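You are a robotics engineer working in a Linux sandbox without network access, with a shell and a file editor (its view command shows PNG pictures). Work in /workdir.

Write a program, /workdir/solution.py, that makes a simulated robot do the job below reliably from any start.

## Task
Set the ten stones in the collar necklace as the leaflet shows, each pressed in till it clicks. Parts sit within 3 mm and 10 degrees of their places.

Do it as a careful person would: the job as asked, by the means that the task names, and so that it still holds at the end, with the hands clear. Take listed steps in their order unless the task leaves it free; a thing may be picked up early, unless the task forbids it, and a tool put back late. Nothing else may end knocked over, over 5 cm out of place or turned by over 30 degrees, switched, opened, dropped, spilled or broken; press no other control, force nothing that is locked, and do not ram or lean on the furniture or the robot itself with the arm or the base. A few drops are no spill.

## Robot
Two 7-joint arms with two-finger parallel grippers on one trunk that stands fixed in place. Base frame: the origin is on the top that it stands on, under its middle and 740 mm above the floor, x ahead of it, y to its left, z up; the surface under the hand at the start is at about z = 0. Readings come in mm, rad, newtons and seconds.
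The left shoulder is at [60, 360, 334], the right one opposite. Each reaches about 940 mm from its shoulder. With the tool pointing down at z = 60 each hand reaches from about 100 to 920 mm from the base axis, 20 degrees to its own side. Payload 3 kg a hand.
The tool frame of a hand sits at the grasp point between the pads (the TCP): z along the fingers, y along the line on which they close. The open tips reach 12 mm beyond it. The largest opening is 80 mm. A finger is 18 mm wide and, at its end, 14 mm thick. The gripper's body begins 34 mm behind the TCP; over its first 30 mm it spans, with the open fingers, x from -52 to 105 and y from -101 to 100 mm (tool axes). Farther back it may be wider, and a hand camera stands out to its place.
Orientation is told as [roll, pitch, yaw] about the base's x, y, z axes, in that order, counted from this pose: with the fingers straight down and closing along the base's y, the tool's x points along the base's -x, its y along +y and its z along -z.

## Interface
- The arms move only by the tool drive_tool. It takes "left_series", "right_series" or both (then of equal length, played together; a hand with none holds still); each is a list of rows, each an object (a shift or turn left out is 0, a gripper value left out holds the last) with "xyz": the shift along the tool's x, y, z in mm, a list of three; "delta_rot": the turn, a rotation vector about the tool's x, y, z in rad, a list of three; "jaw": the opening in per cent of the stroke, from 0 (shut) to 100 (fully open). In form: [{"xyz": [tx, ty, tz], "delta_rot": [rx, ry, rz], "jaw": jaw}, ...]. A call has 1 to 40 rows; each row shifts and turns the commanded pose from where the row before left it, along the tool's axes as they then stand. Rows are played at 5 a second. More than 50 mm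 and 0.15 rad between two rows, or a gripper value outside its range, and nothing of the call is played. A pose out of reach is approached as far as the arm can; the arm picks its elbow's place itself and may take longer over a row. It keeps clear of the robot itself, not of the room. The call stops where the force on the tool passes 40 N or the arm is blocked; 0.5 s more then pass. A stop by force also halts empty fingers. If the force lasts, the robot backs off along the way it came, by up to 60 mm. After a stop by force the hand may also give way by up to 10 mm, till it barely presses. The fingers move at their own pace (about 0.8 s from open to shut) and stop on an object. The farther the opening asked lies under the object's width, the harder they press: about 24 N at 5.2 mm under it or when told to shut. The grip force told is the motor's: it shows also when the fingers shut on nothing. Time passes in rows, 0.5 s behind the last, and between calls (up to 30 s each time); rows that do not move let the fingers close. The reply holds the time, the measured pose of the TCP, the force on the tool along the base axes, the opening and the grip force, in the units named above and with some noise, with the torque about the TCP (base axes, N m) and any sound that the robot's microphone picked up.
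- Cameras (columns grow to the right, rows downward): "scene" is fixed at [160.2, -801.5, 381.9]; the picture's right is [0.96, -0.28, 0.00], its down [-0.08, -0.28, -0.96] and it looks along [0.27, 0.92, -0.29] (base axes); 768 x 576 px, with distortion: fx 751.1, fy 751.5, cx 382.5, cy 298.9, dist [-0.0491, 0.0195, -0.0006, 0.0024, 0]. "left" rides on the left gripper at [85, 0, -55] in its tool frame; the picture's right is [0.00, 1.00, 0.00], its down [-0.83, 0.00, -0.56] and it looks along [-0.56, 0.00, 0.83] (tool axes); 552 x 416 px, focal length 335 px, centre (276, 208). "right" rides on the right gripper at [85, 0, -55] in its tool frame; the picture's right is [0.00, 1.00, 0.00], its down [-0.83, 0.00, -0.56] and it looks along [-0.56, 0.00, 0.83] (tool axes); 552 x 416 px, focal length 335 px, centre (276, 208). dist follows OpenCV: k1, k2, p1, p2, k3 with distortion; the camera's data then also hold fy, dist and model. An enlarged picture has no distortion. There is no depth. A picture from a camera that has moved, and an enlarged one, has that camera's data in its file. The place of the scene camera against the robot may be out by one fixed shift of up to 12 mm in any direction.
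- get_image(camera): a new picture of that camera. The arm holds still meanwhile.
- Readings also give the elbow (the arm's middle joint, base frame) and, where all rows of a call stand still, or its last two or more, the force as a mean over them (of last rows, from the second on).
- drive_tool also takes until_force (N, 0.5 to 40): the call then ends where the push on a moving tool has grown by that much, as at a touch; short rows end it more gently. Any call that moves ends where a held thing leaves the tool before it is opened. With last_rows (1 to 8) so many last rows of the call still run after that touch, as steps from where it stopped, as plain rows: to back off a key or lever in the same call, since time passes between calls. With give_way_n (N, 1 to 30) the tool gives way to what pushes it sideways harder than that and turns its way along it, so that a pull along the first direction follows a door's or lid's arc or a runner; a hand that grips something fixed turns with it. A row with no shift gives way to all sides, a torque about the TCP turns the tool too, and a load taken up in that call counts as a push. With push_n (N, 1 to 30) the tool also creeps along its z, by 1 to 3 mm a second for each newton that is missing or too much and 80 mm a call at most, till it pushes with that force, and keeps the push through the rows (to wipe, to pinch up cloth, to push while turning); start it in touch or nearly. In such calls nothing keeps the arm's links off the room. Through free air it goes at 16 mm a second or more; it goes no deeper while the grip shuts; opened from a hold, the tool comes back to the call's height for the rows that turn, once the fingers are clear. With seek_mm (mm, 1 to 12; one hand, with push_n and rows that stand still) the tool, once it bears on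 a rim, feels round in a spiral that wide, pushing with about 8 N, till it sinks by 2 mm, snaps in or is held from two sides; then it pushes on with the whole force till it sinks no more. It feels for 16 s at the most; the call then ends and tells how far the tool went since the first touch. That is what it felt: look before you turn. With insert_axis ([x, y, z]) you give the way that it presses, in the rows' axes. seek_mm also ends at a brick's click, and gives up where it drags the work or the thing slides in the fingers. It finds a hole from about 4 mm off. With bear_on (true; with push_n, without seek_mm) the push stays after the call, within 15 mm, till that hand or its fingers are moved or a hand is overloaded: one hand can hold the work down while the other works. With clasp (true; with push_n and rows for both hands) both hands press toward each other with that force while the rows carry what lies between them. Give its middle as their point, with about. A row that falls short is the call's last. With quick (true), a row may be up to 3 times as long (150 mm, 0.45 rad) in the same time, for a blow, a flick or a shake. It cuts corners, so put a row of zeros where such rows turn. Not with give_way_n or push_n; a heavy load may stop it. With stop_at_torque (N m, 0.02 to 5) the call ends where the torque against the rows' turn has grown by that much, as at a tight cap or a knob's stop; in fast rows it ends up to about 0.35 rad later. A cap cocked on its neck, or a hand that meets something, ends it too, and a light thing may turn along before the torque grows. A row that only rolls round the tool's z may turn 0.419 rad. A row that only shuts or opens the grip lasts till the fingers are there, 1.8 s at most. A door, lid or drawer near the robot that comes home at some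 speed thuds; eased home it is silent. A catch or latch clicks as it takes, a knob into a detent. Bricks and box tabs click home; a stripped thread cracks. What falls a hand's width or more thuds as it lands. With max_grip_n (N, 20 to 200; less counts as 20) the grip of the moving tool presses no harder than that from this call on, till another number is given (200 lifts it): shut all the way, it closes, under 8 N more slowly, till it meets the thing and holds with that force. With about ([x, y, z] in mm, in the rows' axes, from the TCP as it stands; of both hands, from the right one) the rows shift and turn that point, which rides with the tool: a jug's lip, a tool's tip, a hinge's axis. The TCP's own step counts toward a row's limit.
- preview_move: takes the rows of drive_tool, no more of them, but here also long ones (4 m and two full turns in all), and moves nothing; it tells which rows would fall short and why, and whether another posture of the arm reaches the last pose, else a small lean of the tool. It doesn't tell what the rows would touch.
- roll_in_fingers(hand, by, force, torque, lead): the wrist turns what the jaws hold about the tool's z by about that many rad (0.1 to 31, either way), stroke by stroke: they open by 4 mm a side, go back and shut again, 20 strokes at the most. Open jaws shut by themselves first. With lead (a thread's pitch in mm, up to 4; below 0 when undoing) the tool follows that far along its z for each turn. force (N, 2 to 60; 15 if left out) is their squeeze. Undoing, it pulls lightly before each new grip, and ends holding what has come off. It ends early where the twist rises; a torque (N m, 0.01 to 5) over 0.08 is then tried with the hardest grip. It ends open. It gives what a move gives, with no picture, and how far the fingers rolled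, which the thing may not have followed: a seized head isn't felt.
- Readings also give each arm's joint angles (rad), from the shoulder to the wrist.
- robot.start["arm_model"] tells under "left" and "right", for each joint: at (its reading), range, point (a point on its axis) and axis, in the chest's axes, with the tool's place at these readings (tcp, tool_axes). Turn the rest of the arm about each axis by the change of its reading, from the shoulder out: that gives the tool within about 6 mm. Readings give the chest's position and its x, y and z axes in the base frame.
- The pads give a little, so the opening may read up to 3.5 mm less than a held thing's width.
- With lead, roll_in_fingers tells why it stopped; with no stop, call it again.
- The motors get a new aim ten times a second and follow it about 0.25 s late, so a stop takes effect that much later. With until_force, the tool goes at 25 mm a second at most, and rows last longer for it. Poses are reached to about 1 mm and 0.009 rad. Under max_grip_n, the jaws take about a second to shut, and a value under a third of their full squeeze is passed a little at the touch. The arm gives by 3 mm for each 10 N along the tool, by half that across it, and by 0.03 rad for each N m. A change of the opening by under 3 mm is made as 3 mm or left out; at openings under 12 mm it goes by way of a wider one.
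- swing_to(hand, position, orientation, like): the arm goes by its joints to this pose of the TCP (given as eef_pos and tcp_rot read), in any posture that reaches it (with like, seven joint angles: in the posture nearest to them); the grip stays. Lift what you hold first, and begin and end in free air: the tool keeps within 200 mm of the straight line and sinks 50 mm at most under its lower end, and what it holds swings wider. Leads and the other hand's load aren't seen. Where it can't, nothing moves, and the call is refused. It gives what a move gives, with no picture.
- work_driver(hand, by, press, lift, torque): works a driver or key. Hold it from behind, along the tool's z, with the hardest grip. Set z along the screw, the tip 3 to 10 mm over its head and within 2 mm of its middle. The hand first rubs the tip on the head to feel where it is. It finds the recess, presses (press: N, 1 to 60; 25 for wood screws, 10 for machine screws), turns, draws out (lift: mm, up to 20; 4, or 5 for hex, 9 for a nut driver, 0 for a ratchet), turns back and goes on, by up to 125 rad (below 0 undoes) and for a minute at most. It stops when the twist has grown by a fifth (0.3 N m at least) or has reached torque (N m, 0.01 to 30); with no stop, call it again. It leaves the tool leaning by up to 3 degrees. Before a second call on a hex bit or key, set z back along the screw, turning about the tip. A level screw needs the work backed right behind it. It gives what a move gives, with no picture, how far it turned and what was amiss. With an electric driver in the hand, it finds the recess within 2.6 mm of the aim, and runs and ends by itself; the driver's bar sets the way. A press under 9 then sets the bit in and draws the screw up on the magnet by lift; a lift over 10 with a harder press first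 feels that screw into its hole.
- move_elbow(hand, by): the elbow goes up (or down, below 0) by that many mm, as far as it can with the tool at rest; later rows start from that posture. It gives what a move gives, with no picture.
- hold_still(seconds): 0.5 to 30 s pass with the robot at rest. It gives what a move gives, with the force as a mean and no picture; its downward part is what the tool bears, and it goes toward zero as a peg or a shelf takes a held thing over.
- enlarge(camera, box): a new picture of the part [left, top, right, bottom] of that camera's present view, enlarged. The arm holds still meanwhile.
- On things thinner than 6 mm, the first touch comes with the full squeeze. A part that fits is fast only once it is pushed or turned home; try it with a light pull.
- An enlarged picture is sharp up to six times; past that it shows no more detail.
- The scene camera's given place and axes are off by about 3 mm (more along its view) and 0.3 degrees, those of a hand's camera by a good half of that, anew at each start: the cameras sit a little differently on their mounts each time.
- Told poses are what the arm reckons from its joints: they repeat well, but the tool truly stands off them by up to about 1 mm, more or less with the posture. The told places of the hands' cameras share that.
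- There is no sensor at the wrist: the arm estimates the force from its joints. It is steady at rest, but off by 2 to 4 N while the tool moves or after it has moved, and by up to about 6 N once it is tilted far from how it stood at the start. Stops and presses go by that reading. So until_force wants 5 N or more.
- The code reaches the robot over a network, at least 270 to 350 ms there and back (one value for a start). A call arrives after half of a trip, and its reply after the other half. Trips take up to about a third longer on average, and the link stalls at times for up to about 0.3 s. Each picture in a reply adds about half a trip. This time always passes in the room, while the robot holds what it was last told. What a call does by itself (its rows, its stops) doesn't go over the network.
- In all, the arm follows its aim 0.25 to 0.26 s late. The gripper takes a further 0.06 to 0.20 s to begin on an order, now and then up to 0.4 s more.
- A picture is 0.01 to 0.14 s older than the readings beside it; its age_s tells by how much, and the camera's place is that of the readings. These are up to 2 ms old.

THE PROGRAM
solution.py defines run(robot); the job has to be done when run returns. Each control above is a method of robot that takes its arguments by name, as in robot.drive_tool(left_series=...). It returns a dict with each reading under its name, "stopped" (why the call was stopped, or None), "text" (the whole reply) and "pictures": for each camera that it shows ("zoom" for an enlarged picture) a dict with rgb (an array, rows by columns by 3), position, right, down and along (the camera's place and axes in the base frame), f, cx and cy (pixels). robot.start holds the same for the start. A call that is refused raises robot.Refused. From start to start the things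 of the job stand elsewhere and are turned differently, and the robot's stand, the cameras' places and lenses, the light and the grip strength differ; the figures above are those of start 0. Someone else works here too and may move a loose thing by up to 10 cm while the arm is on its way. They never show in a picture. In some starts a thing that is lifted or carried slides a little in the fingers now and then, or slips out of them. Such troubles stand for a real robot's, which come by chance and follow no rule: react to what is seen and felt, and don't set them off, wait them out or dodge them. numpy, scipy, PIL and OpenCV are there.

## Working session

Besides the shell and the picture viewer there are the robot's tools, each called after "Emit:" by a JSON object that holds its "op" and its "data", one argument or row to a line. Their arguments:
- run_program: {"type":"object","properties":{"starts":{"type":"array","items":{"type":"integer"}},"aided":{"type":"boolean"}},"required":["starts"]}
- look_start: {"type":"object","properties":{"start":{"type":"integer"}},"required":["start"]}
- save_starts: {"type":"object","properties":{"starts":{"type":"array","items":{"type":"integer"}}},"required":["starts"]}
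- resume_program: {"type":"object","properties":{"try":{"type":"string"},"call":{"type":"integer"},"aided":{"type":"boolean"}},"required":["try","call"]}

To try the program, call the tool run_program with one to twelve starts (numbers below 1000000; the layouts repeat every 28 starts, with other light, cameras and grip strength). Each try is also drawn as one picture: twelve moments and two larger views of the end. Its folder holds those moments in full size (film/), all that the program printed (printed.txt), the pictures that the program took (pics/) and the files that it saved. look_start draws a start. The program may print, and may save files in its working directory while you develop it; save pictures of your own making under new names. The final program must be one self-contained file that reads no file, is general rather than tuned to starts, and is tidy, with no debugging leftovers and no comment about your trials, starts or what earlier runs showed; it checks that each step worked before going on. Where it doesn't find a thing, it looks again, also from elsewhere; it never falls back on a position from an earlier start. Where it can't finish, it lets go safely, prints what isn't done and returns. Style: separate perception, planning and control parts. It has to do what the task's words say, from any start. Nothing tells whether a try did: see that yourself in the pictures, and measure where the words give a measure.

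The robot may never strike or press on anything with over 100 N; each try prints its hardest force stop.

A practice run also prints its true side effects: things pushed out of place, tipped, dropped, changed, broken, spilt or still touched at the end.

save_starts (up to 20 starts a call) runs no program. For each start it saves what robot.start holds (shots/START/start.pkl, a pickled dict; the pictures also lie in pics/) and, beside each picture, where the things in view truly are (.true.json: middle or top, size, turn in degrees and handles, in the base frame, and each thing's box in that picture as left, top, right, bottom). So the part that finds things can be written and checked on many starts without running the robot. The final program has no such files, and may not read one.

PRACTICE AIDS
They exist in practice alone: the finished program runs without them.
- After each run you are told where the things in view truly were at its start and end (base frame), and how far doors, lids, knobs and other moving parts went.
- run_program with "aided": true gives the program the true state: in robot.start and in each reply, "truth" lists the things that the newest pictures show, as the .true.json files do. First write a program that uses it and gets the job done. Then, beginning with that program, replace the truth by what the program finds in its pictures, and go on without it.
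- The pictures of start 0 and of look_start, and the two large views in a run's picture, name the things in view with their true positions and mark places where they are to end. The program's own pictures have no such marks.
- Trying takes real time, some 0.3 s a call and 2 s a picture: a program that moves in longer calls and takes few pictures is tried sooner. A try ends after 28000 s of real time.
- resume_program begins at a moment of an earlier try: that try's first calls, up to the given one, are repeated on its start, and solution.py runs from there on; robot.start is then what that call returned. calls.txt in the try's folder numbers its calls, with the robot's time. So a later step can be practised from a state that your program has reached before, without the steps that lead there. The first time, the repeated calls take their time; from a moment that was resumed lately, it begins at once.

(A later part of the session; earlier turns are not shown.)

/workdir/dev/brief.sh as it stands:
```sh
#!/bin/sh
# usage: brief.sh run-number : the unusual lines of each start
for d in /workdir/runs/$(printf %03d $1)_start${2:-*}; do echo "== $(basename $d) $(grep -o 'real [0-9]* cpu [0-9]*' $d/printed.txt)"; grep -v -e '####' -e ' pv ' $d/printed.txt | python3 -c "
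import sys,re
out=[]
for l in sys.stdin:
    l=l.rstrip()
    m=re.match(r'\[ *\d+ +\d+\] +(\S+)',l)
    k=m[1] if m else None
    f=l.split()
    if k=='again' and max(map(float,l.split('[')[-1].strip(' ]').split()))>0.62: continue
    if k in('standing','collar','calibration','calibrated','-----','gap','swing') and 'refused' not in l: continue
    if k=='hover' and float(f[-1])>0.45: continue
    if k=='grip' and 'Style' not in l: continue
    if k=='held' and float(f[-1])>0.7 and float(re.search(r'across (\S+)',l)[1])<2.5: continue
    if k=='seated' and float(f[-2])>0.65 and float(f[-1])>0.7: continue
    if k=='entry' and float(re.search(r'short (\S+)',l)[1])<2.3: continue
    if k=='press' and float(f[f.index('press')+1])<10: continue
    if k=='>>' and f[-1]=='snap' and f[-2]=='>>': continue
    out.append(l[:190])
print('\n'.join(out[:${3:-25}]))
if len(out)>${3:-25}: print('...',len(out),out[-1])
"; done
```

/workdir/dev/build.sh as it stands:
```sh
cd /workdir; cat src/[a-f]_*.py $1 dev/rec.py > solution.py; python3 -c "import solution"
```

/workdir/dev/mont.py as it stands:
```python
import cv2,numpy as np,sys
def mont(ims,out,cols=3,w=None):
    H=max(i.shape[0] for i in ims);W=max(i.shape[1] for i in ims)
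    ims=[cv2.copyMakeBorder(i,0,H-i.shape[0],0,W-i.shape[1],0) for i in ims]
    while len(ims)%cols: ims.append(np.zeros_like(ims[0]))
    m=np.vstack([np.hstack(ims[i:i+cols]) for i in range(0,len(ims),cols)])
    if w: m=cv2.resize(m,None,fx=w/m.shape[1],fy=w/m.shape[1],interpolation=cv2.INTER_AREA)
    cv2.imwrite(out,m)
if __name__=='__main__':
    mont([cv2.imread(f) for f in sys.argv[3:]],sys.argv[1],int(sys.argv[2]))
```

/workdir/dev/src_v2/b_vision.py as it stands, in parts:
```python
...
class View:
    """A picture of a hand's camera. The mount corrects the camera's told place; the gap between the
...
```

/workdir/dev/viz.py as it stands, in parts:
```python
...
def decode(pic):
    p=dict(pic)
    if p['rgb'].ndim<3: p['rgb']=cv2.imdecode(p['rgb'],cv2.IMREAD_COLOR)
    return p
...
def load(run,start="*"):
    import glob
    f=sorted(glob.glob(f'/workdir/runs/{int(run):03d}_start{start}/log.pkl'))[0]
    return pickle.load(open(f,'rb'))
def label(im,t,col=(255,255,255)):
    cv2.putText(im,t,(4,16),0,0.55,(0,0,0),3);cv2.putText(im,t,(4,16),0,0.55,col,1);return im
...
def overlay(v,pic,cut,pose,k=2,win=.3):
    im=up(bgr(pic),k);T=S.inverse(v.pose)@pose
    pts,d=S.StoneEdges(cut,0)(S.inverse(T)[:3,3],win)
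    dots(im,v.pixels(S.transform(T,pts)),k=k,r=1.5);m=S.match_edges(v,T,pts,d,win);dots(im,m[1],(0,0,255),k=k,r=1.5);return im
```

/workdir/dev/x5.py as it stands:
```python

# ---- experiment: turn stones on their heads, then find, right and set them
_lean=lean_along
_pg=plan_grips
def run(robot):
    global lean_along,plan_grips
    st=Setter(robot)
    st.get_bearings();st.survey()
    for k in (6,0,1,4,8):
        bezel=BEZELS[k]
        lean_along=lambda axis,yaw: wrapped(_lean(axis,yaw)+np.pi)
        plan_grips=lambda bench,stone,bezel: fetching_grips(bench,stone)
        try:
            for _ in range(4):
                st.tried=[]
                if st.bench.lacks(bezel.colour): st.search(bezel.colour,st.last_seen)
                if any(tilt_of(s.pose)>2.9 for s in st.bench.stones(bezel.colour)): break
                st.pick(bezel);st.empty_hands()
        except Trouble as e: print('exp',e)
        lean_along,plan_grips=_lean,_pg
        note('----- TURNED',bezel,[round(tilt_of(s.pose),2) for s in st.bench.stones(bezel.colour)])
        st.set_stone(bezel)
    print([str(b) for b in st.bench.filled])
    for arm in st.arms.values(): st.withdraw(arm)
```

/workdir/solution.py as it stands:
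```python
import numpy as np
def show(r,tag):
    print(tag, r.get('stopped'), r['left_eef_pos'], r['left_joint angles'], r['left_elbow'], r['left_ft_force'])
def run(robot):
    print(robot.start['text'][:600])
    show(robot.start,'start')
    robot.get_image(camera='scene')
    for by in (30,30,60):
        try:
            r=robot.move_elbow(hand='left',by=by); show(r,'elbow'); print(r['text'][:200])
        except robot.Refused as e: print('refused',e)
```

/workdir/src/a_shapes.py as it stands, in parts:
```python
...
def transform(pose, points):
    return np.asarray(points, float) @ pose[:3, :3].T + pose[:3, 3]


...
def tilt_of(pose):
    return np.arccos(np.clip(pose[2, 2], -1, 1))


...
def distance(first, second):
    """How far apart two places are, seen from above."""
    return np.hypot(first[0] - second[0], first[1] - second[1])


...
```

```bash
cd /workdir; cat src/c_stones.py
```

```text
# ======================================================================================
# Perception: the stones
# ======================================================================================

SUPPORT_DIRECTIONS = heading(np.arange(48) * np.pi / 24)
FINE_WINDOWS = (1.2, 0.8, 0.5, 0.3, 0.25)
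STANDING_SPREAD = (1.5, 1.5, 0.1, 0.005, 0.005, 0.15)


def colour_mask(view, colour):
    """Which pixels have a stone's colour, judged by the ratios of red and blue to green."""
    red, blue = view.log[..., 0] - view.log[..., 1], view.log[..., 2] - view.log[..., 1]
    mask = {"green": lambda: (red < -0.22) & (blue < 0.1),
            "blue": lambda: (blue > 0.27) & (red < 0.12),
            "purple": lambda: (blue > 0.2) & (red > 0.15) & (blue > 0.65 * red),
            "pink": lambda: (red + blue > 0.36) & (red > 0.2) & (red < 1.15) & (blue > -0.08) & (blue < 0.8 * red),
            "red": lambda: (red > 0.5) & (red + blue > 0.45) & (blue < 0.3 * red),
            "yellow": lambda: (blue < -0.95) & (red < 0.45),
            "gold": lambda: (blue < -0.62) & (red < 0.6) & (red > 0)}[colour]()
    return cv2.morphologyEx(mask.astype(np.uint8), cv2.MORPH_OPEN, np.ones((3, 3), np.uint8))


@dataclass
class Patch:
    """A patch of colour: its place on some level, and the corners of its outline in the picture."""
    place: np.ndarray
    corners: np.ndarray


def colour_patches(view, colour, z, strict=False):
    """The stone-sized patches of a colour, with their places on the level z.

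    Gold in the shade passes for yellow, unless the search is strict.
    """
    mask = colour_mask(view, colour)
    patches = []
    for contour in cv2.findContours(mask, cv2.RETR_EXTERNAL, cv2.CHAIN_APPROX_NONE)[0]:
        hull = cv2.convexHull(contour)
        pixel, radius = cv2.minEnclosingCircle(hull)
        place = view.on_level(np.add(pixel, 0.5), z)
        scale = view.scale_at(place)
        if not (4 < (radius + 0.5) / scale < 21 and cv2.contourArea(hull) / scale ** 2 > 35):
            continue
        inside = cv2.drawContours(np.zeros_like(mask), [contour if colour == "red" else hull], 0, 1, -1)
        red, green, blue = view.log[inside > 0].T
        if colour in ("red", "pink") and (np.percentile(red - green, 75) > 1.0) != (colour == "red"):
            continue
        if colour == "yellow" and strict and np.percentile(blue - green, 10) > -1.65:
            continue
        patches.append(Patch(place, hull[:, 0] + 0.5))
    return patches


def nearest_patch(view, colour, place, within):
    patches = [patch for patch in colour_patches(view, colour, place[2]) if distance(patch.place, place) < within]
    return min(patches, key=lambda patch: distance(patch.place, place), default=None)


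def sightings(view, colour, level_at):
    """The things in a view that look like a stone of that colour, each as a list of the places where
    it may stand: along one ray there can be one on the pad and one beyond its edge."""
    for patch in colour_patches(view, colour, PAD_TOP + STONE_GIRDLE, strict=True):
        high, low = patch.place, view.on_level(view.project(patch.place), STONE_GIRDLE)
        places = [np.r_[high[:2], level_at(high)]] if level_at(high) > 0 else []
        yield places + [np.r_[low[:2], 0]] if level_at(low) == 0 or not places else places


class Outline:
    """A coloured patch in a view, kept as how far it reaches in each direction."""

    def __init__(self, view, corners):
        self.view = view
        self.reaches = (corners @ SUPPORT_DIRECTIONS.T).max(0) + 0.5
        self.centre = 2 * (self.reaches[:, None] * SUPPORT_DIRECTIONS).mean(0)

    def misses(self, hull, pose):
        """By how many mm a shape would reach beyond the patch, in each direction where that would show."""
        view = self.view
        to_camera = inverse(view.pose) @ pose
        lit = hull.equations @ np.r_[inverse(to_camera)[:3, 3], 1]
        lit[hull.equations[:, 2] < -0.99] = -np.inf
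        corners = transform(to_camera, hull.points[np.unique(hull.simplices[lit >= min(lit.max(), 0)])])
        reaches = view.pixels(corners) @ SUPPORT_DIRECTIONS.T
        misses = (reaches.max(0) - self.reaches) / view.scale_at(pose[:3, 3])
        return np.where(view.shows(corners)[reaches.argmax(0)], misses, np.minimum(misses, 0))


def coloured_parts(colour):
    """What a stone's patch can show: its gem; of a yellow one also the gem with its foot."""
    return [CUTS[colour].gem] + [CUTS[colour].body] * (colour == "yellow")


def fit_outlines(outlines, hull, guess, spread):
    """Fit the coloured part of a stone to outlines. Gives its frame and the mean miss in mm."""
    spread = np.asarray(spread, float)

    def misses(change):
        pose = nudged(guess, change * spread)
        return np.concatenate([outline.misses(hull, pose) for outline in outlines])

    def residuals(change):
        miss = misses(change) / 0.3
        return np.r_[miss / (1 + miss ** 2) ** 0.25, change]

    change = least_squares(residuals, np.zeros(6), method="lm", max_nfev=150).x
    return nudged(guess, change * spread), np.abs(misses(change)).mean()


def spun(pose, cut):
    """A stone's frame turned about its own axis to some yaws that look different."""
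    count = max(8 // cut.symmetry, 2)
    return [pose @ frame(cut.middle, (0, 0, yaw)) @ frame(-cut.middle)
            for yaw in np.arange(count) * 2 * np.pi / cut.symmetry / count]


class StoneEdges:
    """The edges of a stone above some height that show from an eye: its outline and its rings."""

    def __init__(self, cut, above):
        self.cut, self.above = cut, above

    def __call__(self, eye, window):
        cut, body = self.cut, self.cut.body
        facing = body.equations @ np.r_[eye, 1] > 0
        faces, corners = np.nonzero(facing[:, None] & ~facing[body.neighbors])
        pieces = [body.points[np.array([body.simplices[faces, (corners + k) % 3] for k in (1, 2)])]]
        front = (side_normals(cut.outline) * unit(eye[:2] - cut.outline)).sum(1) > 0.3
        for ring in [cut.seam, cut.girdle] + [cut.foot] * int(eye[2] < 0):
            pieces.append(np.stack([ring, np.roll(ring, -1, 0)])[:, front])
        if window < 0.5 and eye[2] > STONE_TOP:
            pieces.append(np.stack([cut.table, np.roll(cut.table, -1, 0)]))
        points, directions = edge_samples(*np.concatenate(pieces, 1), 0.8)
        return points[points[:, 2] > self.above], directions[points[:, 2] > self.above]


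def fit_stone_edges(views, cut, pose, spread, above=0.0, windows=FINE_WINDOWS):
    """Refine a stone's frame on its edges. Gives the frame and the share of edges that were found."""
    change, share = fit_edges(views, lambda change, view: inverse(view.pose) @ nudged(pose, change),
                              StoneEdges(cut, above), spread, windows)
    return nudged(pose, change), share


def standing_fits(view, colour, place):
    """Frames that an upright stone near a place may have, on its level, and how well each of them fits."""
    cut = CUTS[colour]
    patch = nearest_patch(view, colour, place + [0, 0, STONE_GIRDLE], 22)
    if patch is None:
        return
    outlines, upright = [Outline(view, patch.corners)], frame(np.r_[patch.place[:2] - cut.middle[:2], place[2]])
    for hull in coloured_parts(colour):
        rough, miss = min((fit_outlines(outlines, hull, guess, [10, 10, 0.3, 0.005, 0.005, 2])
                           for guess in spun(upright, cut)), key=lambda fit: fit[1])
        for wide_windows in (), (2.7, 2):
            pose, share = fit_stone_edges([view], cut, rough, STANDING_SPREAD, windows=wide_windows + FINE_WINDOWS)
            in_sight = view.shows(transform(inverse(view.pose) @ pose, cut.gem.points[len(cut.seam):])).mean()
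            note("standing", colour, pose[:3, 3].round(1), np.degrees(yaw_of(pose)).round(1), round(in_sight, 2), round(miss, 2), round(share, 2))
            if in_sight > 0.7 and (share > 0.55 and miss < 1.2 or share > 0.4 and miss < 0.25):
                yield flat_frame(*pose[:2, 3], place[2], yaw_of(pose)), share
                break


def measure_standing(view, colour, places):
    """The stone of that colour that stands upright at about one of some places; or None."""
    fits = [fit for place in places for fit in standing_fits(view, colour, place)]
    return Stone(colour, max(fits, key=lambda fit: fit[1])[0]) if fits else None


def meeting_point(outlines, near):
    """The point that the middles of patches in several views show, drawn a little toward a guess."""
    normal, target = 0.01 * np.eye(3), 0.01 * near
    for outline in outlines:
        eye = outline.view.pose[:3, 3]
        ray = unit(outline.view.on_level(outline.centre, 0) - eye)
        across = np.eye(3) - np.outer(ray, ray)
        normal, target = normal + across, target + across @ eye
    return np.linalg.solve(normal, target)


def lying_guesses(cut, centre):
    """Frames of a stone that is tilted and turned in all sorts of ways, with its gem's middle at a point."""
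    guesses = []
    for tilt, count in [(0, 1), (0.5, 6), (1.0, 10), (np.pi / 2, 16), (2.3, 6), (np.pi, 1)]:
        for axis in heading(np.arange(count) * 2 * np.pi / count):
            guesses += spun(frame(centre, np.r_[tilt * axis, 0]) @ frame(-np.r_[cut.middle[:2], 10.0]), cut)
    return guesses


def measure_fallen(views, colour, place):
    """The frame of a stone that lies in any way near a place, from several close views; or None."""
    cut = CUTS[colour]
    patches = [(view, nearest_patch(view, colour, place, 20)) for view in views]
    outlines = [Outline(view, patch.corners) for view, patch in patches if patch is not None]
    if not outlines:
        return None

    def shape_miss(pose):
        misses = np.array([outline.misses(cut.gem, pose) for outline in outlines])
        shifts = misses @ SUPPORT_DIRECTIONS * 2 / len(SUPPORT_DIRECTIONS)
        return np.abs(misses - shifts @ SUPPORT_DIRECTIONS.T).mean()

    def best_fit(guesses, wide_windows):
        return max((fit_stone_edges(views, cut, guess, [2, 2, 2, 0.2, 0.2, 0.2],
                                    windows=wide_windows + (2, 1.4, 1, 0.7, 0.5, 0.4)) for guess in guesses),
                   key=lambda fit: fit[1])

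    guesses = sorted(lying_guesses(cut, meeting_point(outlines, place)), key=shape_miss)
    pose, share = best_fit((fit_outlines(outlines, hull, guess, [3, 3, 3, 0.15, 0.15, 0.15])[0]
                            for guess, hull in product(guesses[:16], coloured_parts(colour))), ())
    note("fallen first", round(share, 2))
    if share < 0.55:
        pose, share = best_fit([pose] + guesses, (4.5, 3.5, 2.7))
    note("fallen", colour, len(outlines), transform(pose, cut.middle).round(1), "tilt", np.degrees(tilt_of(pose)).round(), round(share, 2))
    return pose if share > 0.45 else None


def measure_again(view, stone):
    """A known stone as a close view shows it, with about the same bearing; or None if it is gone."""
    if not stone.stands:
        pose, share = fit_stone_edges([view], stone.cut, stone.pose, [1.5, 1.5, 0.2, 0.03, 0.03, 0.05])
        note("still lies", (pose - stone.pose)[:3, 3].round(1), round(share, 2))
        return replace(stone, pose=pose) if share > 0.3 else None
    level = stone.pose[2, 3]
    fits = [fit_stone_edges([view], stone.cut, stone.pose, STANDING_SPREAD, windows=(2,) + FINE_WINDOWS),
            *standing_fits(view, stone.colour, np.r_[stone.middle[:2], level])]
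    pose, share = max(fits, key=lambda fit: fit[1])
    note("again", stone.colour, (pose - stone.pose)[:3, 3].round(1), np.round([fit[1] for fit in fits], 2))
    turn = wrapped(yaw_of(pose) - stone.bearing, 2 * np.pi / stone.cut.symmetry)
    return replace(stone, pose=flat_frame(*pose[:2, 3], level, stone.bearing + turn)) if share > 0.4 else None


def measure_held(view, colour, expected, resting):
    """The frame of the stone between the fingers; or None if it does not show clearly.

    One picture tells little of the distance, so the expected height counts for more as long as the
    stone rests on the bench or has not moved in the picture.
    """
    cut, spread = CUTS[colour], [1.5, 1.5, 1.5, 0.05, 0.05, 0.15]
    middle = transform(expected, cut.middle)
    pose, share = fit_stone_edges([view], cut, expected, spread)
    if share < 0.75:
        patch = nearest_patch(view, colour, middle, 20)
        guesses = [expected @ frame(step) for step in 2.5 * np.vstack([np.eye(3), -np.eye(3)])]
        if patch is not None:
            guesses += [fit_outlines([Outline(view, patch.corners)], hull, guess, [3, 3, 1.5, 0.15, 0.15, 0.3])[0]
                        for guess, hull in product(spun(expected, cut), coloured_parts(colour))]
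        pose, share = max([(pose, share)] + [fit_stone_edges([view], cut, guess, spread) for guess in guesses],
                          key=lambda fit: fit[1])
    shift, ray = transform(pose, cut.middle) - middle, unit(middle - view.pose[:3, 3])
    note("held", colour, shift.round(2), "across", np.linalg.norm(np.cross(shift, ray)).round(2), np.degrees(turn_between(expected, pose)).round(1), round(share, 2))
    if resting or np.linalg.norm(np.cross(shift, ray)) < 0.7:
        pose = frame(-0.65 * shift[2] * ray / min(ray[2], -0.3)) @ pose
    return pose if share > 0.5 else None


def is_seated(view, bezel, collar):
    """Whether a close view shows the right stone sitting level in a bezel."""
    seat = collar @ bezel.seat
    pose, share = fit_stone_edges([view], bezel.cut, seat, [0.7, 0.7, 0.7, 0.03, 0.03, 0.1], above=STONE_SEAM - 0.1)
    pixels = view.project(transform(seat, np.vstack([bezel.cut.girdle, bezel.cut.table])))
    gem = cv2.fillConvexPoly(np.zeros(view.size[::-1], np.uint8), cv2.convexHull(pixels.astype(np.int32)), 1)
    coloured = colour_mask(view, bezel.colour)[gem > 0].sum() / max(gem.sum(), 1)
    note("seated", bezel, (pose - seat)[:3, 3].round(2), np.degrees(turn_between(seat, pose)).round(1), round(share, 2), round(coloured, 2))
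    return (coloured > 0.4 and share > 0.5 and np.linalg.norm((pose - seat)[:3, 3]) < 2.5
            and np.linalg.norm(turn_between(seat, pose)[:2]) < 0.1)
```

```bash
cd /workdir; sh dev/build.sh dev/x5.py
```

```text
(no output)
```

Emit:
{"op": "run_program", "data": {
  "starts": [16,20],
  "aided": true
}}

```text
start 16: the program ran to its end; ended at 999 s after 732 calls; force stops 0; side effects: none; picture: runs/023_start16/film.png
truly, at the start (base frame, mm): oval stone middle [409.0, -249.0, 8.0], turned 151.0 degrees; pear stone middle [514.0, 68.0, 8.0], turned 119.0 degrees; square stone middle [169.0, 88.0, 8.0], turned 126.0 degrees; round stone middle [394.0, -146.0, 8.0], turned 122.0 degrees; round stone middle [225.0, 236.0, 8.0], turned -176.0 degrees; round stone middle [515.0, -177.0, 8.0], turned 104.0 degrees; square stone middle [195.0, -60.0, 8.0], turned -99.0 degrees; round stone middle [237.0, 338.0, 8.0], turned 19.0 degrees; round stone middle [342.0, -134.0, 8.0], turned -27.0 degrees; round stone middle [198.0, 173.0, 8.0], turned 64.0 degrees; leaflet middle [651.0, 136.0, 133.0], turned -88.0 degrees; sealed paste carton middle [690.0, 460.0, 45.0], turned -86.0 degrees
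truly, at the end (base frame, mm): oval stone middle [307.0, 60.0, 31.0], turned 90.0 degrees; pear stone middle [261.0, 60.0, 31.0], turned -90.0 degrees; round stone middle [394.0, -146.0, 8.0], turned 122.0 degrees; round stone middle [368.0, 144.0, 31.0], turned -30.0 degrees; round stone middle [515.0, -177.0, 8.0], turned 104.0 degrees; square stone middle [315.0, 97.0, 31.0], turned -90.0 degrees; round stone middle [337.0, 126.0, 31.0], turned -150.0 degrees; round stone middle [342.0, -134.0, 8.0], turned -27.0 degrees; round stone middle [198.0, 173.0, 8.0], turned 64.0 degrees; sealed paste carton middle [690.0, 460.0, 45.0], turned -86.0 degrees; leaflet middle [651.0, 136.0, 133.0], turned -88.0 degrees
#########################################################################################################################################################################################################################################################################################################################################################################################################################################################################################################################################################################################################################################################################################################################################################################################################################################################################################################################################################################################################################################################################################################################################################################################################################################################################################################################################################################################################################################################################################################################################################################################################################################################################################################################################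########################################################################################################################################################################################################################################################################################################################################################################################################################################################################################################################################################################################################################################################################################################################################################################################################################################## real 746 cpu 60

start 20: the program ran to its end; ended at 3192 s after 2352 calls; force stops 0; side effects: none; picture: runs/023_start20/film.png
truly, at the start (base frame, mm): oval stone middle [319.0, -182.0, 8.0], turned -49.0 degrees; pear stone middle [396.0, 158.0, 8.0], turned -172.0 degrees; square stone middle [272.0, 191.0, 8.0], turned -157.0 degrees; round stone middle [301.0, 302.0, 8.0], turned -78.0 degrees; round stone middle [517.0, -105.0, 8.0], turned 130.0 degrees; square stone middle [408.0, -334.0, 8.0], turned 174.0 degrees; round stone middle [278.0, 136.0, 8.0], turned 43.0 degrees; round stone middle [304.0, -302.0, 8.0], turned 74.0 degrees; round stone middle [519.0, 125.0, 8.0], turned 77.0 degrees; leaflet middle [659.0, -96.0, 133.0], turned -92.0 degrees; sealed paste carton middle [690.0, 360.0, 45.0], turned -86.0 degrees
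truly, at the end (base frame, mm): oval stone middle [307.0, -40.0, 31.0], turned 90.0 degrees; pear stone middle [261.0, -40.0, 31.0], turned -90.0 degrees; square stone middle [315.0, -3.0, 31.0], turned -180.0 degrees; round stone middle [384.0, -40.0, 28.0], turned 135.0 degrees; round stone middle [368.0, 44.0, 31.0], turned 1.0 degrees; round stone middle [517.0, -105.0, 8.0], turned 130.0 degrees; square stone middle [408.0, -334.0, 8.0], turned 174.0 degrees; round stone middle [337.0, 26.0, 31.0], turned 29.0 degrees; round stone middle [304.0, -302.0, 8.0], turned 74.0 degrees; round stone middle [519.0, 125.0, 8.0], turned 77.0 degrees; sealed paste carton middle [690.0, 360.0, 45.0], turned -86.0 degrees; leaflet middle [659.0, -96.0, 133.0], turned -92.0 degrees
#############################################################################################################################################################################################################################################################################################################################################################################################################################################################################################################################################################################################################################################################################################################################################################################################################################################################################################################################################################################################################################################################################################################################################################################################################################################################################################################################################################################################################################################################################################################################################################################################################################################################################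#################################################################################################################################################################################################################################################################################################################################################################################################################################################################################################################################################################################################################################################################################################################################################################################################################################################################################################### real 2150 cpu 111
```

```bash
cd /workdir; sh dev/brief.sh 23 16 70 | grep -v "still lies\|fallen first" | cut -c1-150; sh dev/brief.sh 23 20 400 | grep -v "still lies\|fallen first" | cut -c1-150 | awk 'NR<=75'; grep -h "elbows\|ELBOW" runs/023*/printed.txt
```

```text
== 023_start16 real 746 cpu 60
[ 93   118] grip right [223.93 236.09  16.43   0.54  -0.09   1.41] 16.4 30 22.76 4 Style(pitch=-0.55, along=4, side=0, high=False)
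[104   140] put down [387.42  64.71  36.5   -0.46   0.46   0.79] tilt 1.21
[125   175] fallen yellow 3 [393.7  71.   27.1] tilt 180.0 0.79
[125   175] grip left [396.69  71.8   36.43  -0.14   0.53  -2.88] 16.4 30 20.17 4 Style(pitch=-0.55, along=0, side=0, high=False)
[136   203] put down [381.6   53.68  36.91   0.65   0.    -1.57] tilt 1.9
[152   228] fallen yellow 3 [393.4  56.4  28.4] tilt 90.0 0.75
[152   228] grip left [393.46  57.72  36.06  -0.4    0.03  -1.64] 16.7 31 4.7 4 Style(pitch=-0.4, along=0, side=0, high=False)
[163   250] put down [386.27  56.81  36.5    0.46   0.46  -0.79] tilt 0.51
[193   294] grip left [515.42  69.69  15.05   0.05  -0.19   0.24] 18.4 32 29.79 4 Style(pitch=-0.2, along=0, side=0, high=False)
[204   312] put down [388.23  61.19  38.16   0.     0.65  -0.  ] tilt 0.85
[212   322] grip left [366.31  63.03  36.43  -0.55  -0.06  -1.47] 28.0 42 23.35 4 Style(pitch=-0.55, along=4, side=0, high=False)
[223   343] put down [378.19  20.42  36.36   0.72  -0.3   -1.96] tilt 1.36
[240   370] fallen purple 3 [375.9  28.   27.4] tilt 90.0 0.82
[240   370] grip left [375.61  27.71  36.06  -0.37   0.15  -1.95] 26.5 41 12.41 4 Style(pitch=-0.4, along=4, side=0, high=False)
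[251   391] put down [386.99  56.67  36.5    0.46   0.46  -0.79] tilt 2.63
[263   410] fallen purple 3 [383.9  58.7  30.4] tilt 2.0 0.5
[265   438] grip right [384.73  55.64  36.43   0.51   0.2    1.95] 28.1 42 22.01 4 Style(pitch=-0.55, along=0, side=0, high=False)
[278   460] put down [380.97  63.97  36.5   -0.65   0.     1.57] tilt 1.2
[300   496] fallen purple 3 [377.   59.9  27.5] tilt 90.0 0.83
[302   503] grip right [376.65  62.24  36.06   0.4    0.03   1.65] 26.5 41 12.64 4 Style(pitch=-0.4, along=4, side=0, high=False)
[313   523] put down [381.83  68.43  36.5   -0.65   0.     1.57] tilt 0.51
[359   598] grip right [ 407.13 -248.85   16.43    0.27    0.48    2.63] 28.0 42 24.97 4 Style(pitch=-0.55, along=4, side=0, high=False)
[368   614]    >> stopped in row 4 (right hand): the held thing left the tool; the commanded pose is now the measured one
exp the right hand stopped in row 4 (right hand): the held thing left the tool; the commanded pose is now the measured one
[394   654] grip right [167.85  90.25  16.43  -0.54   0.09   4.55] 21.2 35 25.93 4 Style(pitch=-0.55, along=0, side=0, high=False)
[404   675]    >> stopped in row 9 (right hand): the held thing left the tool; the commanded pose is now the measured one
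exp the right hand stopped in row 9 (right hand): the held thing left the tool; the commanded pose is now the measured one
[436   726] grip right [237.69 335.33  16.43   0.45   0.31   2.17] 16.4 30 24.58 4 Style(pitch=-0.55, along=0, side=0, high=False)
[447   746] put down [385.76  64.01  37.75  -0.46   0.46   0.79] tilt 1.2
[467   778] fallen blue 3 [382.   61.2  28.3] tilt 90.0 0.72
[469   785] grip right [379.65  58.86  36.06   0.28  -0.28   0.79] 16.4 30 4.86 4 Style(pitch=-0.4, along=0, side=0, high=False)
[480   806] put down [387.08  59.23  36.5    0.     0.65   0.  ] tilt 2.63
[500   840] fallen blue 2 [379.4  58.6  28. ] tilt 136.0 0.72
[500   840] grip left [377.55  58.62  35.05  -0.    -0.2   -0.01] 16.5 30 0.36 4 Style(pitch=-0.2, along=0, side=0, high=False)
[511   862] put down [384.74  60.23  36.49   0.     0.62  -0.  ] tilt 3.11
[523   881] fallen blue 3 [380.8  59.9  21.5] tilt 179.0 0.57
[526   887] grip left [381.54  57.14  36.43  -0.53  -0.14  -1.31] 17.0 31 27.18 4 Style(pitch=-0.55, along=7, side=0, high=False)
[534   896] held blue [ 0.49 -0.42  0.44] across 0.63 [1.7 0.5 0.5] 0.55
[538   907] put down [424.67  49.85  36.36   0.55   0.55  -0.79] tilt 1.79
[553   930] fallen blue 3 [420.8  56.1  28.4] tilt 90.0 0.86
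[553   930] grip left [411.24  48.71  36.06  -0.29  -0.28  -0.8 ] 16.5 54 7.08 4 Style(pitch=-0.4, along=0, side=12, high=False)
[564   951] put down [386.13  56.28  36.55   0.46   0.46  -0.79] tilt 0.43
['left yellow stone', 'middle purple stone', 'middle red stone', 'left green stone', 'left blue stone']
elbows 425.0 -432.1
== 023_start20 real 2150 cpu 111
[ 84   102] grip right [303.74 301.27  16.43   0.54   0.12   1.79] 17.0 31 24.27 4 Style(pitch=-0.55, along=0, side=0, high=False)
[ 95   125] put down [387.56 -35.07  36.77  -0.46   0.46   0.79] tilt 1.22
[108   146] fallen yellow 3 [387.9 -37.4  28.6] tilt 90.0 0.84
[108   146] grip right [385.53 -39.76  36.06   0.28  -0.28   0.79] 16.9 31 4.96 4 Style(pitch=-0.4, along=0, side=0, high=False)
[116   161] held yellow [ 1.17 -0.75  2.27] across 2.65 [ 0.3 -0.2  6.4] 0.9
[120   170] put down [387.08 -38.89  39.21   0.     0.78   0.  ] tilt 2.74
[138   199] fallen yellow 3 [389.5 -39.2  26.8] tilt 180.0 0.79
[138   199] grip right [392.61 -39.17  36.43  -0.     0.55   3.14] 16.4 30 19.76 4 Style(pitch=-0.55, along=0, side=0, high=False)
[150   231] put down [381.31  -0.11  36.36  -0.72  -0.3    1.96] tilt 1.83
[162   253] fallen yellow 3 [384.8  -5.4  28.7] tilt 90.0 0.77
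[165   261] grip right [385.26  -6.62  36.06   0.37   0.15   1.95] 16.6 31 5.32 4 Style(pitch=-0.4, along=0, side=0, high=False)
[176   282] put down [388.02 -34.46  36.5   -0.46   0.46   0.79] tilt 0.53
[210   330] grip left [397.2  157.42  16.43  -0.08   0.54  -3.  ] 28.0 42 24.05 4 Style(pitch=-0.55, along=4, side=0, high=False)
[221   352] put down [381.82 -79.86  36.36   0.72  -0.3   -1.96] tilt 1.33
[243   390] fallen purple 3 [389.3 -77.4  27.5] tilt 90.0 0.86
[248   401] grip left [389.34 -77.75  36.06  -0.37   0.14  -1.94] 26.5 37 13.58 4 Style(pitch=-0.4, along=4, side=0, high=False)
[259   422] put down [389.04 -43.83  36.5    0.46   0.46  -0.79] tilt 2.65
[280   458] fallen purple 3 [380.4 -32.1  27.6] tilt 90.0 0.77
[284   467] grip left [380.69 -32.24  36.06  -0.3   -0.26  -0.86] 26.5 40 11.83 4 Style(pitch=-0.4, along=4, side=0, high=False)
[295   488] put down [380.49 -79.11  36.36   0.72  -0.3   -1.96] tilt 2.82
[319   529] fallen purple 3 [383.3 -74.5  26.7] tilt 180.0 0.84
[319   529] grip right [383.71 -74.24  36.43   0.55   0.04   1.65] 28.0 42 20.92 4 Style(pitch=-0.55, along=4, side=0, high=False)
[332   572] put down [383.84 -32.3   36.5   -0.65   0.     1.57] tilt 1.97
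[347   597] fallen purple 3 [389.3 -37.6  27.5] tilt 90.0 0.81
[347   597] grip right [389.55 -35.25  36.06   0.4   -0.03   1.49] 26.5 41 12.19 4 Style(pitch=-0.4, along=4, side=0, high=False)
[358   620] put down [391.43 -39.31  36.5    0.     0.65  -0.  ] tilt 0.46
[397   680] grip right [ 320.49 -185.3    16.43    0.52    0.17    1.89] 26.4 36 26.65 4 Style(pitch=-0.55, along=0, side=0, high=False)
[410   703] put down [425.59 -38.61  38.6    0.     0.78   0.  ] tilt 1.32
[428   731] fallen red 3 [422.6 -31.7  30.3] tilt 90.0 0.71
[431   736] grip right [420.41 -31.76  36.16   0.    -0.2    0.02] 27.5 41 9.72 4 Style(pitch=-0.2, along=0, side=0, high=False)
[443   755] put down [422.04 -39.91  36.36   0.     0.78  -0.  ] tilt 2.55
[460   782] fallen red 2 [418.1 -39.7  28.9] tilt 142.0 0.75
[462   786] grip right [416.33 -39.58  35.56  -0.03  -0.2   -0.13] 27.3 41 2.84 4 Style(pitch=-0.2, along=0, side=0, high=False)
[473   804] put down [386.48 -40.54  36.26   0.     0.46  -0.  ] tilt 2.97
[489   829] fallen red 3 [384.5 -38.9  26.9] tilt 180.0 0.85
[489   829] grip right [387.62 -38.96  36.43   0.01   0.55   3.13] 26.4 40 24.3 4 Style(pitch=-0.55, along=0, side=0, high=False)
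[502   862] put down [384.2  -32.34  38.03  -0.65   0.     1.57] tilt 2.0
[515   884] fallen red 3 [387.6 -35.5  30. ] tilt 91.0 0.83
[515   884] grip right [387.71 -36.83  36.06   0.4    0.02   1.62] 27.4 41 8.73 4 Style(pitch=-0.4, along=0, side=0, high=False)
[522   898] held red [1.36 0.7  0.38] across 1.5 [16.7  5.8  6.5] 0.61
[526   908] put down [421.86 -37.26  37.58  -0.3    0.72   0.39] tilt 0.67
[564   965] grip right [273.57 193.36  16.43  -0.21   0.51   3.54] 18.0 32 23.56 4 Style(pitch=-0.55, along=4, side=0, high=False)
[575   988] put down [381.97 -33.18  36.5   -0.6   -0.25   1.96] tilt 1.23
[588  1010] fallen green 3 [385.1 -36.6  28.9] tilt 92.0 0.81
[591  1016] grip right [386.34 -39.65  36.06   0.37   0.15   1.96] 18.0 32 5.14 4 Style(pitch=-0.4, along=0, side=0, high=False)
[602  1038] put down [423.7  -38.26  36.36   0.     0.78   0.  ] tilt 2.7
[618  1062] fallen green 3 [423.3 -38.1  27.1] tilt 180.0 0.82
[618  1062] grip right [423.07 -38.13  36.43   0.     0.55   3.14] 18.0 32 19.18 4 Style(pitch=-0.55, along=4, side=0, high=False)
[631  1093] put down [384.39 -31.47  36.5   -0.65   0.     1.57] tilt 2.01
[644  1115] fallen green 3 [385.9 -35.   28.8] tilt 91.0 0.69
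[644  1115] grip right [385.89 -36.37  36.06   0.4    0.01   1.59] 18.0 32 4.93 4 Style(pitch=-0.4, along=0, side=0, high=False)
[655  1138] put down [389.54 -36.54  36.99  -0.25   0.6    0.39] tilt 0.44
[689  1184] grip left [280.05 141.32  16.43  -0.55   0.02  -1.62] 16.4 30 22.17 4 Style(pitch=-0.55, along=0, side=0, high=False)
[701  1205] put down [387.87 -44.92  37.69   0.46   0.46  -0.79] tilt 1.2
[723  1241] fallen blue 3 [388.8 -41.1  28. ] tilt 90.0 0.68
[728  1252] grip left [386.44 -38.74  36.06  -0.28  -0.29  -0.78] 16.6 31 4.92 4 Style(pitch=-0.4, along=0, side=0, high=False)
[739  1273] put down [390.8  -40.84  36.5    0.     0.65  -0.  ] tilt 2.78
[759  1308] fallen blue 2 [385.1 -41.2  28.2] tilt 137.0 0.76
[759  1308] grip right [383.2  -41.2   35.05   0.    -0.2    0.02] 16.4 30 0.33 4 Style(pitch=-0.2, along=0, side=0, high=False)
[770  1328] put down [387.51 -40.24  36.46   0.     0.57  -0.  ] tilt 3.13
[787  1354] fallen blue 3 [384.6 -40.   29.8] tilt 2.0 0.49
[787  1354] grip right [384.35 -43.16  36.43   0.54  -0.09   1.4 ] 16.4 30 21.69 4 Style(pitch=-0.55, along=0, side=0, high=False)
[789  1366] again blue [0.6 1.9 0. ] [0.28]
exp the stone is no longer where it was
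[807  1394] fallen blue 3 [384.6 -40.   30.1] tilt 2.0 0.55
[807  1394] grip right [384.67 -40.03  35.13   0.     0.     0.55] 16.4 30 0.32 4 Style(pitch=0.0, along=0, side=0, high=False)
[818  1420] put down [384.54 -39.56  33.88   0.02  -0.04   0.39] tilt 0.0
[824  1428] again blue [1.6 1.8 0. ] [0.55]
[829  1434] held blue [ 1.28 -0.29  0.26] across 1.31 [-0.4 -0.  -0. ] 0.69
[831  1437] held blue [-1.76  0.43  1.26] across 0.86 [-0.3  1.3  0.3] 0.64
[833  1440] held blue [ 1.41  0.06 -0.43] across 0.59 [ 0.8 -1.8  0.1] 0.57
[841  1451] press 10.5 0.99 [ 0.64 -0.21] [-5.2, -6.8, 29.7]
[842  1453] press 12.5 -0.21 [ 0.94 -0.31] [-5.1, -6.3, 30.4]
[851  1470] seated left blue stone [-0.03 -0.17  0.83] [0.5 0.1 0.5] 0.54 0.0
elbows 425.0 -432.1
elbows 413.1 -416.1
```

```bash
cd /workdir; sh dev/brief.sh 23 20 900 | grep -v "still lies\|fallen first" | cut -c1-130 | awk 'NR>75' | grep -v "grip \|put down" | head -70
```

```text
[856  1481] seated left blue stone [-0.68  0.41  0.48] [ 0.4 -1.1  4.3] 0.32 0.0
[861  1490] seated left blue stone [-0.84  0.15  0.07] [-2.9  1.2  0.7] 0.47 0.0
left blue stone: the stone does not stand in its bezel
[934  1626]    >> stopped in row 6 (right hand): the held thing left the tool; the commanded pose is now the measured one
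left blue stone: the right hand stopped in row 6 (right hand): the held thing left the tool; the commanded pose is now the measure
[1021  1784] lag [ 0.476  0.591  5.801  0.007 -0.003 -0.001]
left blue stone: the right hand did not get to its place
[1103  1924] lag [ 0.237  1.29   5.499  0.001  0.006 -0.002]
left blue stone: the right hand did not get to its place
[1180  2061] lag [ 0.485  1.091  5.832  0.007 -0.001  0.001]
left blue stone: the right hand did not get to its place
[1252  2194] lag [ 0.201  1.79   2.809  0.004 -0.002  0.   ]
left blue stone: the right hand did not get to its place
[1329  2327] lag [ 0.842  0.897  5.824 -0.001 -0.001  0.003]
left blue stone: the right hand did not get to its place
[1403  2462] lag [ 0.705  1.384  3.001  0.002 -0.004 -0.003]
left blue stone: the right hand did not get to its place
[1481  2602] lag [ 0.174  1.523  5.751  0.002  0.001 -0.   ]
left blue stone: the right hand did not get to its place
[1558  2737] lag [-0.072 -0.438  5.604  0.002 -0.005 -0.002]
left blue stone: the left hand did not get to its place
[1641  2887] lag [0.29  0.666 6.124 0.007 0.002 0.002]
left blue stone: the right hand did not get to its place
[1721  3029] lag [ 0.875  0.109  5.664 -0.002 -0.002 -0.003]
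left blue stone: the left hand did not get to its place
[1795  3171] lag [ 0.616 -0.285  2.956  0.004 -0.003 -0.002]
left blue stone: the right hand did not get to its place
['left yellow stone', 'middle purple stone', 'middle red stone', 'left green stone']
elbows 413.1 -416.1
```

```bash
cd /workdir; cat dev/viz.py | head -70; ls dev; ls -la runs/023*/log.pkl
```

```text
import sys,pickle,cv2,numpy as np
sys.path.insert(0,'/workdir');sys.path.insert(0,'/workdir/dev')
import solution as S
from mont import mont
np.set_printoptions(suppress=True,linewidth=200,precision=3)
def bgr(pic):
    r=pic['rgb']
    if r.ndim<3: r=cv2.imdecode(r,cv2.IMREAD_COLOR)
    return np.ascontiguousarray(r[...,::-1])
def decode(pic):
    p=dict(pic)
    if p['rgb'].ndim<3: p['rgb']=cv2.imdecode(p['rgb'],cv2.IMREAD_COLOR)
    return p
def dots(im,px,col=(0,255,0),k=1,r=1):
    for u,v in px:
        if abs(u)<1e4 and abs(v)<1e4: cv2.circle(im,(int((u*k-.5)*16),int((v*k-.5)*16)),int(r*16),col,-1,cv2.LINE_AA,4)
    return im
def up(im,k): return cv2.resize(im,None,fx=k,fy=k,interpolation=cv2.INTER_CUBIC)
def load(run,start="*"):
    import glob
    f=sorted(glob.glob(f'/workdir/runs/{int(run):03d}_start{start}/log.pkl'))[0]
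    return pickle.load(open(f,'rb'))
def label(im,t,col=(255,255,255)):
    cv2.putText(im,t,(4,16),0,0.55,(0,0,0),3);cv2.putText(im,t,(4,16),0,0.55,col,1);return im
def view_of(D,c):
    v=S.View(decode(D['log'][c['pic']]['pic']),np.eye(4),c['gap'],c.get('collar'));v.pose=c['pose'];return v
def overlay(v,pic,cut,pose,k=2,win=.3):
    im=up(bgr(pic),k);T=S.inverse(v.pose)@pose
    pts,d=S.StoneEdges(cut,0)(S.inverse(T)[:3,3],win)
    dots(im,v.pixels(S.transform(T,pts)),k=k,r=1.5);m=S.match_edges(v,T,pts,d,win);dots(im,m[1],(0,0,255),k=k,r=1.5);return im
P.json
a.png
b.png
brief.sh
build.sh
cal_collar.py
cal_stone.py
col.py
drop.py
geo.py
lib0.py
lib1.py
m2.py
mont.py
o1.py
o10.py
o11.py
o12.py
o13.py
o14.py
o2.py
o2b.py
o3.py
o4.py
o5.py
o6.py
o7.py
o8.py
o9.py
rec.py
rest.pkl
rest.py
sheet.py
sheet0.png
sheet12.png
sheet18.png
sheet24.png
sheet6.png
sol_021.py
src_v1
src_v2
t1.py
t10.py
t2.py
t20.py
t21.py
t22.py
t23.py
t24.py
t25.py
t26.py
t27.py
t3.py
t4.py
t5.py
t6.py
t7.py
t8.py
t9.py
viz.py
x1.py
x2.py
x3.py
x4.py
x5.py
-rw-r--r-- 1 agent agent  58757779 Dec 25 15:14 runs/023_start16/log.pkl
-rw-r--r-- 1 agent agent 154594010 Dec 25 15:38 runs/023_start20/log.pkl
```

```bash
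cd /workdir/dev; cat > o15.py <<'E'
from viz import *
import glob,os
# gather all measure_fallen calls into a compact file
out=[]
for f in sorted(glob.glob('/workdir/runs/0[12]*/log.pkl')):
    if int(os.path.basename(os.path.dirname(f))[:3])<14: continue
    try: D=pickle.load(open(f,'rb'))
    except Exception as e: print(f,e);continue
    for c in D['calls']:
        if c['fn']=='measure_fallen' and c['pics']:
            L=D['log'][c['pics'][-1]]
            T=L['truth'] or [];T=T['things'] if isinstance(T,dict) else T
            T=[t for t in T if 'stone' in t['name'] and 'centre' in t and S.distance(t['centre'],c['args'][1])<25]
            out.append(dict(run=f.split('/')[-2],n=L['n'],pics=[D['log'][i]['pic'] for i in c['pics']],poses=c['poses'],gaps=c['gaps'],collars=c['collars'],colour=c['args'][0],place=c['args'][1],out=c['out'],truth=T,aided=L['truth'] is not None))
    del D
pickle.dump(out,open('fallen.pkl','wb'));print(len(out))
import collections;print(collections.Counter((o['run'],o['aided']) for o in out))
print(sum(o['out'] is None for o in out), sum(len(o['truth'])>0 for o in out))
print(out[-1]['truth'])
E
python3 o15.py; ls -la fallen.pkl; cat mont.py
```

```text
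70
Counter({('023_start20', True): 18, ('018_start13', True): 16, ('020_start13', True): 10, ('023_start16', True): 9, ('020_start16', True): 6, ('018_start16', True): 5, ('021_start23', False): 2, ('016_start15', False): 1, ('017_start6', False): 1, ('021_start21', False): 1, ('021_start26', False): 1})
1 63
[{'name': 'round stone', 'centre': [383.0, -40.0, 28.0], 'size': [17.0, 17.0, 16.0], 'yaw': 75.0, 'tilt': 180, 'foot_top_z': [20.0, 36.0]}]
-rw-r--r-- 1 agent agent 57842933 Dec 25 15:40 fallen.pkl
import cv2,numpy as np,sys
def mont(ims,out,cols=3,w=None):
    H=max(i.shape[0] for i in ims);W=max(i.shape[1] for i in ims)
    ims=[cv2.copyMakeBorder(i,0,H-i.shape[0],0,W-i.shape[1],0) for i in ims]
    while len(ims)%cols: ims.append(np.zeros_like(ims[0]))
    m=np.vstack([np.hstack(ims[i:i+cols]) for i in range(0,len(ims),cols)])
    if w: m=cv2.resize(m,None,fx=w/m.shape[1],fy=w/m.shape[1],interpolation=cv2.INTER_AREA)
    cv2.imwrite(out,m)
if __name__=='__main__':
    mont([cv2.imread(f) for f in sys.argv[3:]],sys.argv[1],int(sys.argv[2]))
```

```bash
cd /workdir; sh dev/build.sh; cd dev; cat > o16.py <<'E'
from viz import *
F=pickle.load(open('fallen.pkl','rb'))
def views(o):
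    vs=[]
    for p,po,g,c in zip(o['pics'],o['poses'],o['gaps'],o['collars']):
        v=S.View(decode(p),np.eye(4),g,c);v.pose=po;vs.append(v)
    return vs
if __name__=='__main__':
  ims=[]
  for i,o in enumerate(F):
    cut=S.CUTS[o['colour']]
    t=o['truth']
    if o['out'] is None: print(i,o['run'],o['n'],o['colour'],None,[(x['centre'],x['tilt']) for x in t]);continue
    m=S.transform(o['out'],cut.middle);tl=np.degrees(S.tilt_of(o['out']))
    if t:
        x=min(t,key=lambda x:np.linalg.norm(m-x['centre']))
        bad=np.linalg.norm(m-x['centre'])>2.2 or abs(tl-x['tilt'])>10
        if bad or x['tilt']>120: print(i,o['run'],o['n'],o['colour'],m.round(1),round(tl),x['centre'],x['tilt'],'BAD' if bad else '')
        if bad and o['run'].startswith('023'):
            for v,p in zip(views(o),o['pics']): ims.append(label(overlay(v,p,cut,o['out'],1),str(i)))
  mont(ims[:15],'a.png',3,1300)
E
python3 o16.py
```

```text
2 018_start13 117 purple [266.   29.2  27.1] 180 [264.0, 29.0, 28.0] 180 BAD
3 018_start13 157 purple [392.5 -32.4  27.3] 180 [391.0, -33.0, 28.0] 180 
4 018_start13 189 purple [394.2 -45.   27.2] 180 [393.0, -45.0, 28.0] 180 
5 018_start13 221 purple [394.8 -45.9  27.1] 180 [393.0, -46.0, 28.0] 180 
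6 018_start13 246 purple [391.7 -47.3  27.3] 180 [390.0, -47.0, 28.0] 180 
7 018_start13 279 purple [393.8 -43.7  27.3] 180 [392.0, -44.0, 28.0] 180 
8 018_start13 312 purple [400.7 -39.1  27.3] 180 [399.0, -39.0, 28.0] 180 
13 018_start13 606 yellow [ 339.8 -202.6    8.6] 137 [339.0, -203.0, 9.0] 136 
15 018_start13 710 yellow None [([211.0, -210.0, 9.0], 90)]
22 018_start16 989 blue [276.7 146.7  28.5] 91 [279.0, 146.0, 29.0] 90 BAD
24 020_start13 192 purple [421.7 -42.7  27.2] 180 [420.0, -43.0, 28.0] 180 
27 020_start13 419 green [421.1 -40.9  27.5] 180 [420.0, -41.0, 28.0] 180 
30 020_start13 555 blue [425.2 -34.3  28.8] 137 [424.0, -34.0, 29.0] 136 
31 020_start13 615 blue [384.5 -38.9  27.3] 180 [383.0, -39.0, 28.0] 180 
34 020_start16 278 purple [381.   61.   27.8] 135 [382.0, 61.0, 28.0] 133 
35 020_start16 301 purple [414.7  60.1  26.9] 180 [416.0, 60.0, 28.0] 180 
43 023_start16 125 yellow [393.7  71.   27.1] 180 [395.0, 71.0, 28.0] 180 
46 023_start16 263 purple [383.9  58.7  30.4] 2 [385.0, 59.0, 28.0] 180 BAD
49 023_start16 500 blue [379.4  58.6  28. ] 136 [380.0, 59.0, 29.0] 136 
50 023_start16 523 blue [380.8  59.9  21.5] 179 [382.0, 60.0, 28.0] 180 BAD
53 023_start20 138 yellow [389.5 -39.2  26.8] 180 [388.0, -39.0, 28.0] 180 
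57 023_start20 319 purple [383.3 -74.5  26.7] 180 [382.0, -75.0, 28.0] 180 
60 023_start20 460 red [418.1 -39.7  28.9] 142 [416.0, -40.0, 30.0] 141 BAD
64 023_start20 618 green [423.3 -38.1  27.1] 180 [422.0, -38.0, 28.0] 180 
67 023_start20 759 blue [385.1 -41.2  28.2] 137 [383.0, -41.0, 29.0] 136 BAD
68 023_start20 787 blue [384.6 -40.   29.8] 2 [383.0, -40.0, 28.0] 180 BAD
69 023_start20 807 blue [384.6 -40.   30.1] 2 [383.0, -40.0, 28.0] 180 BAD
```

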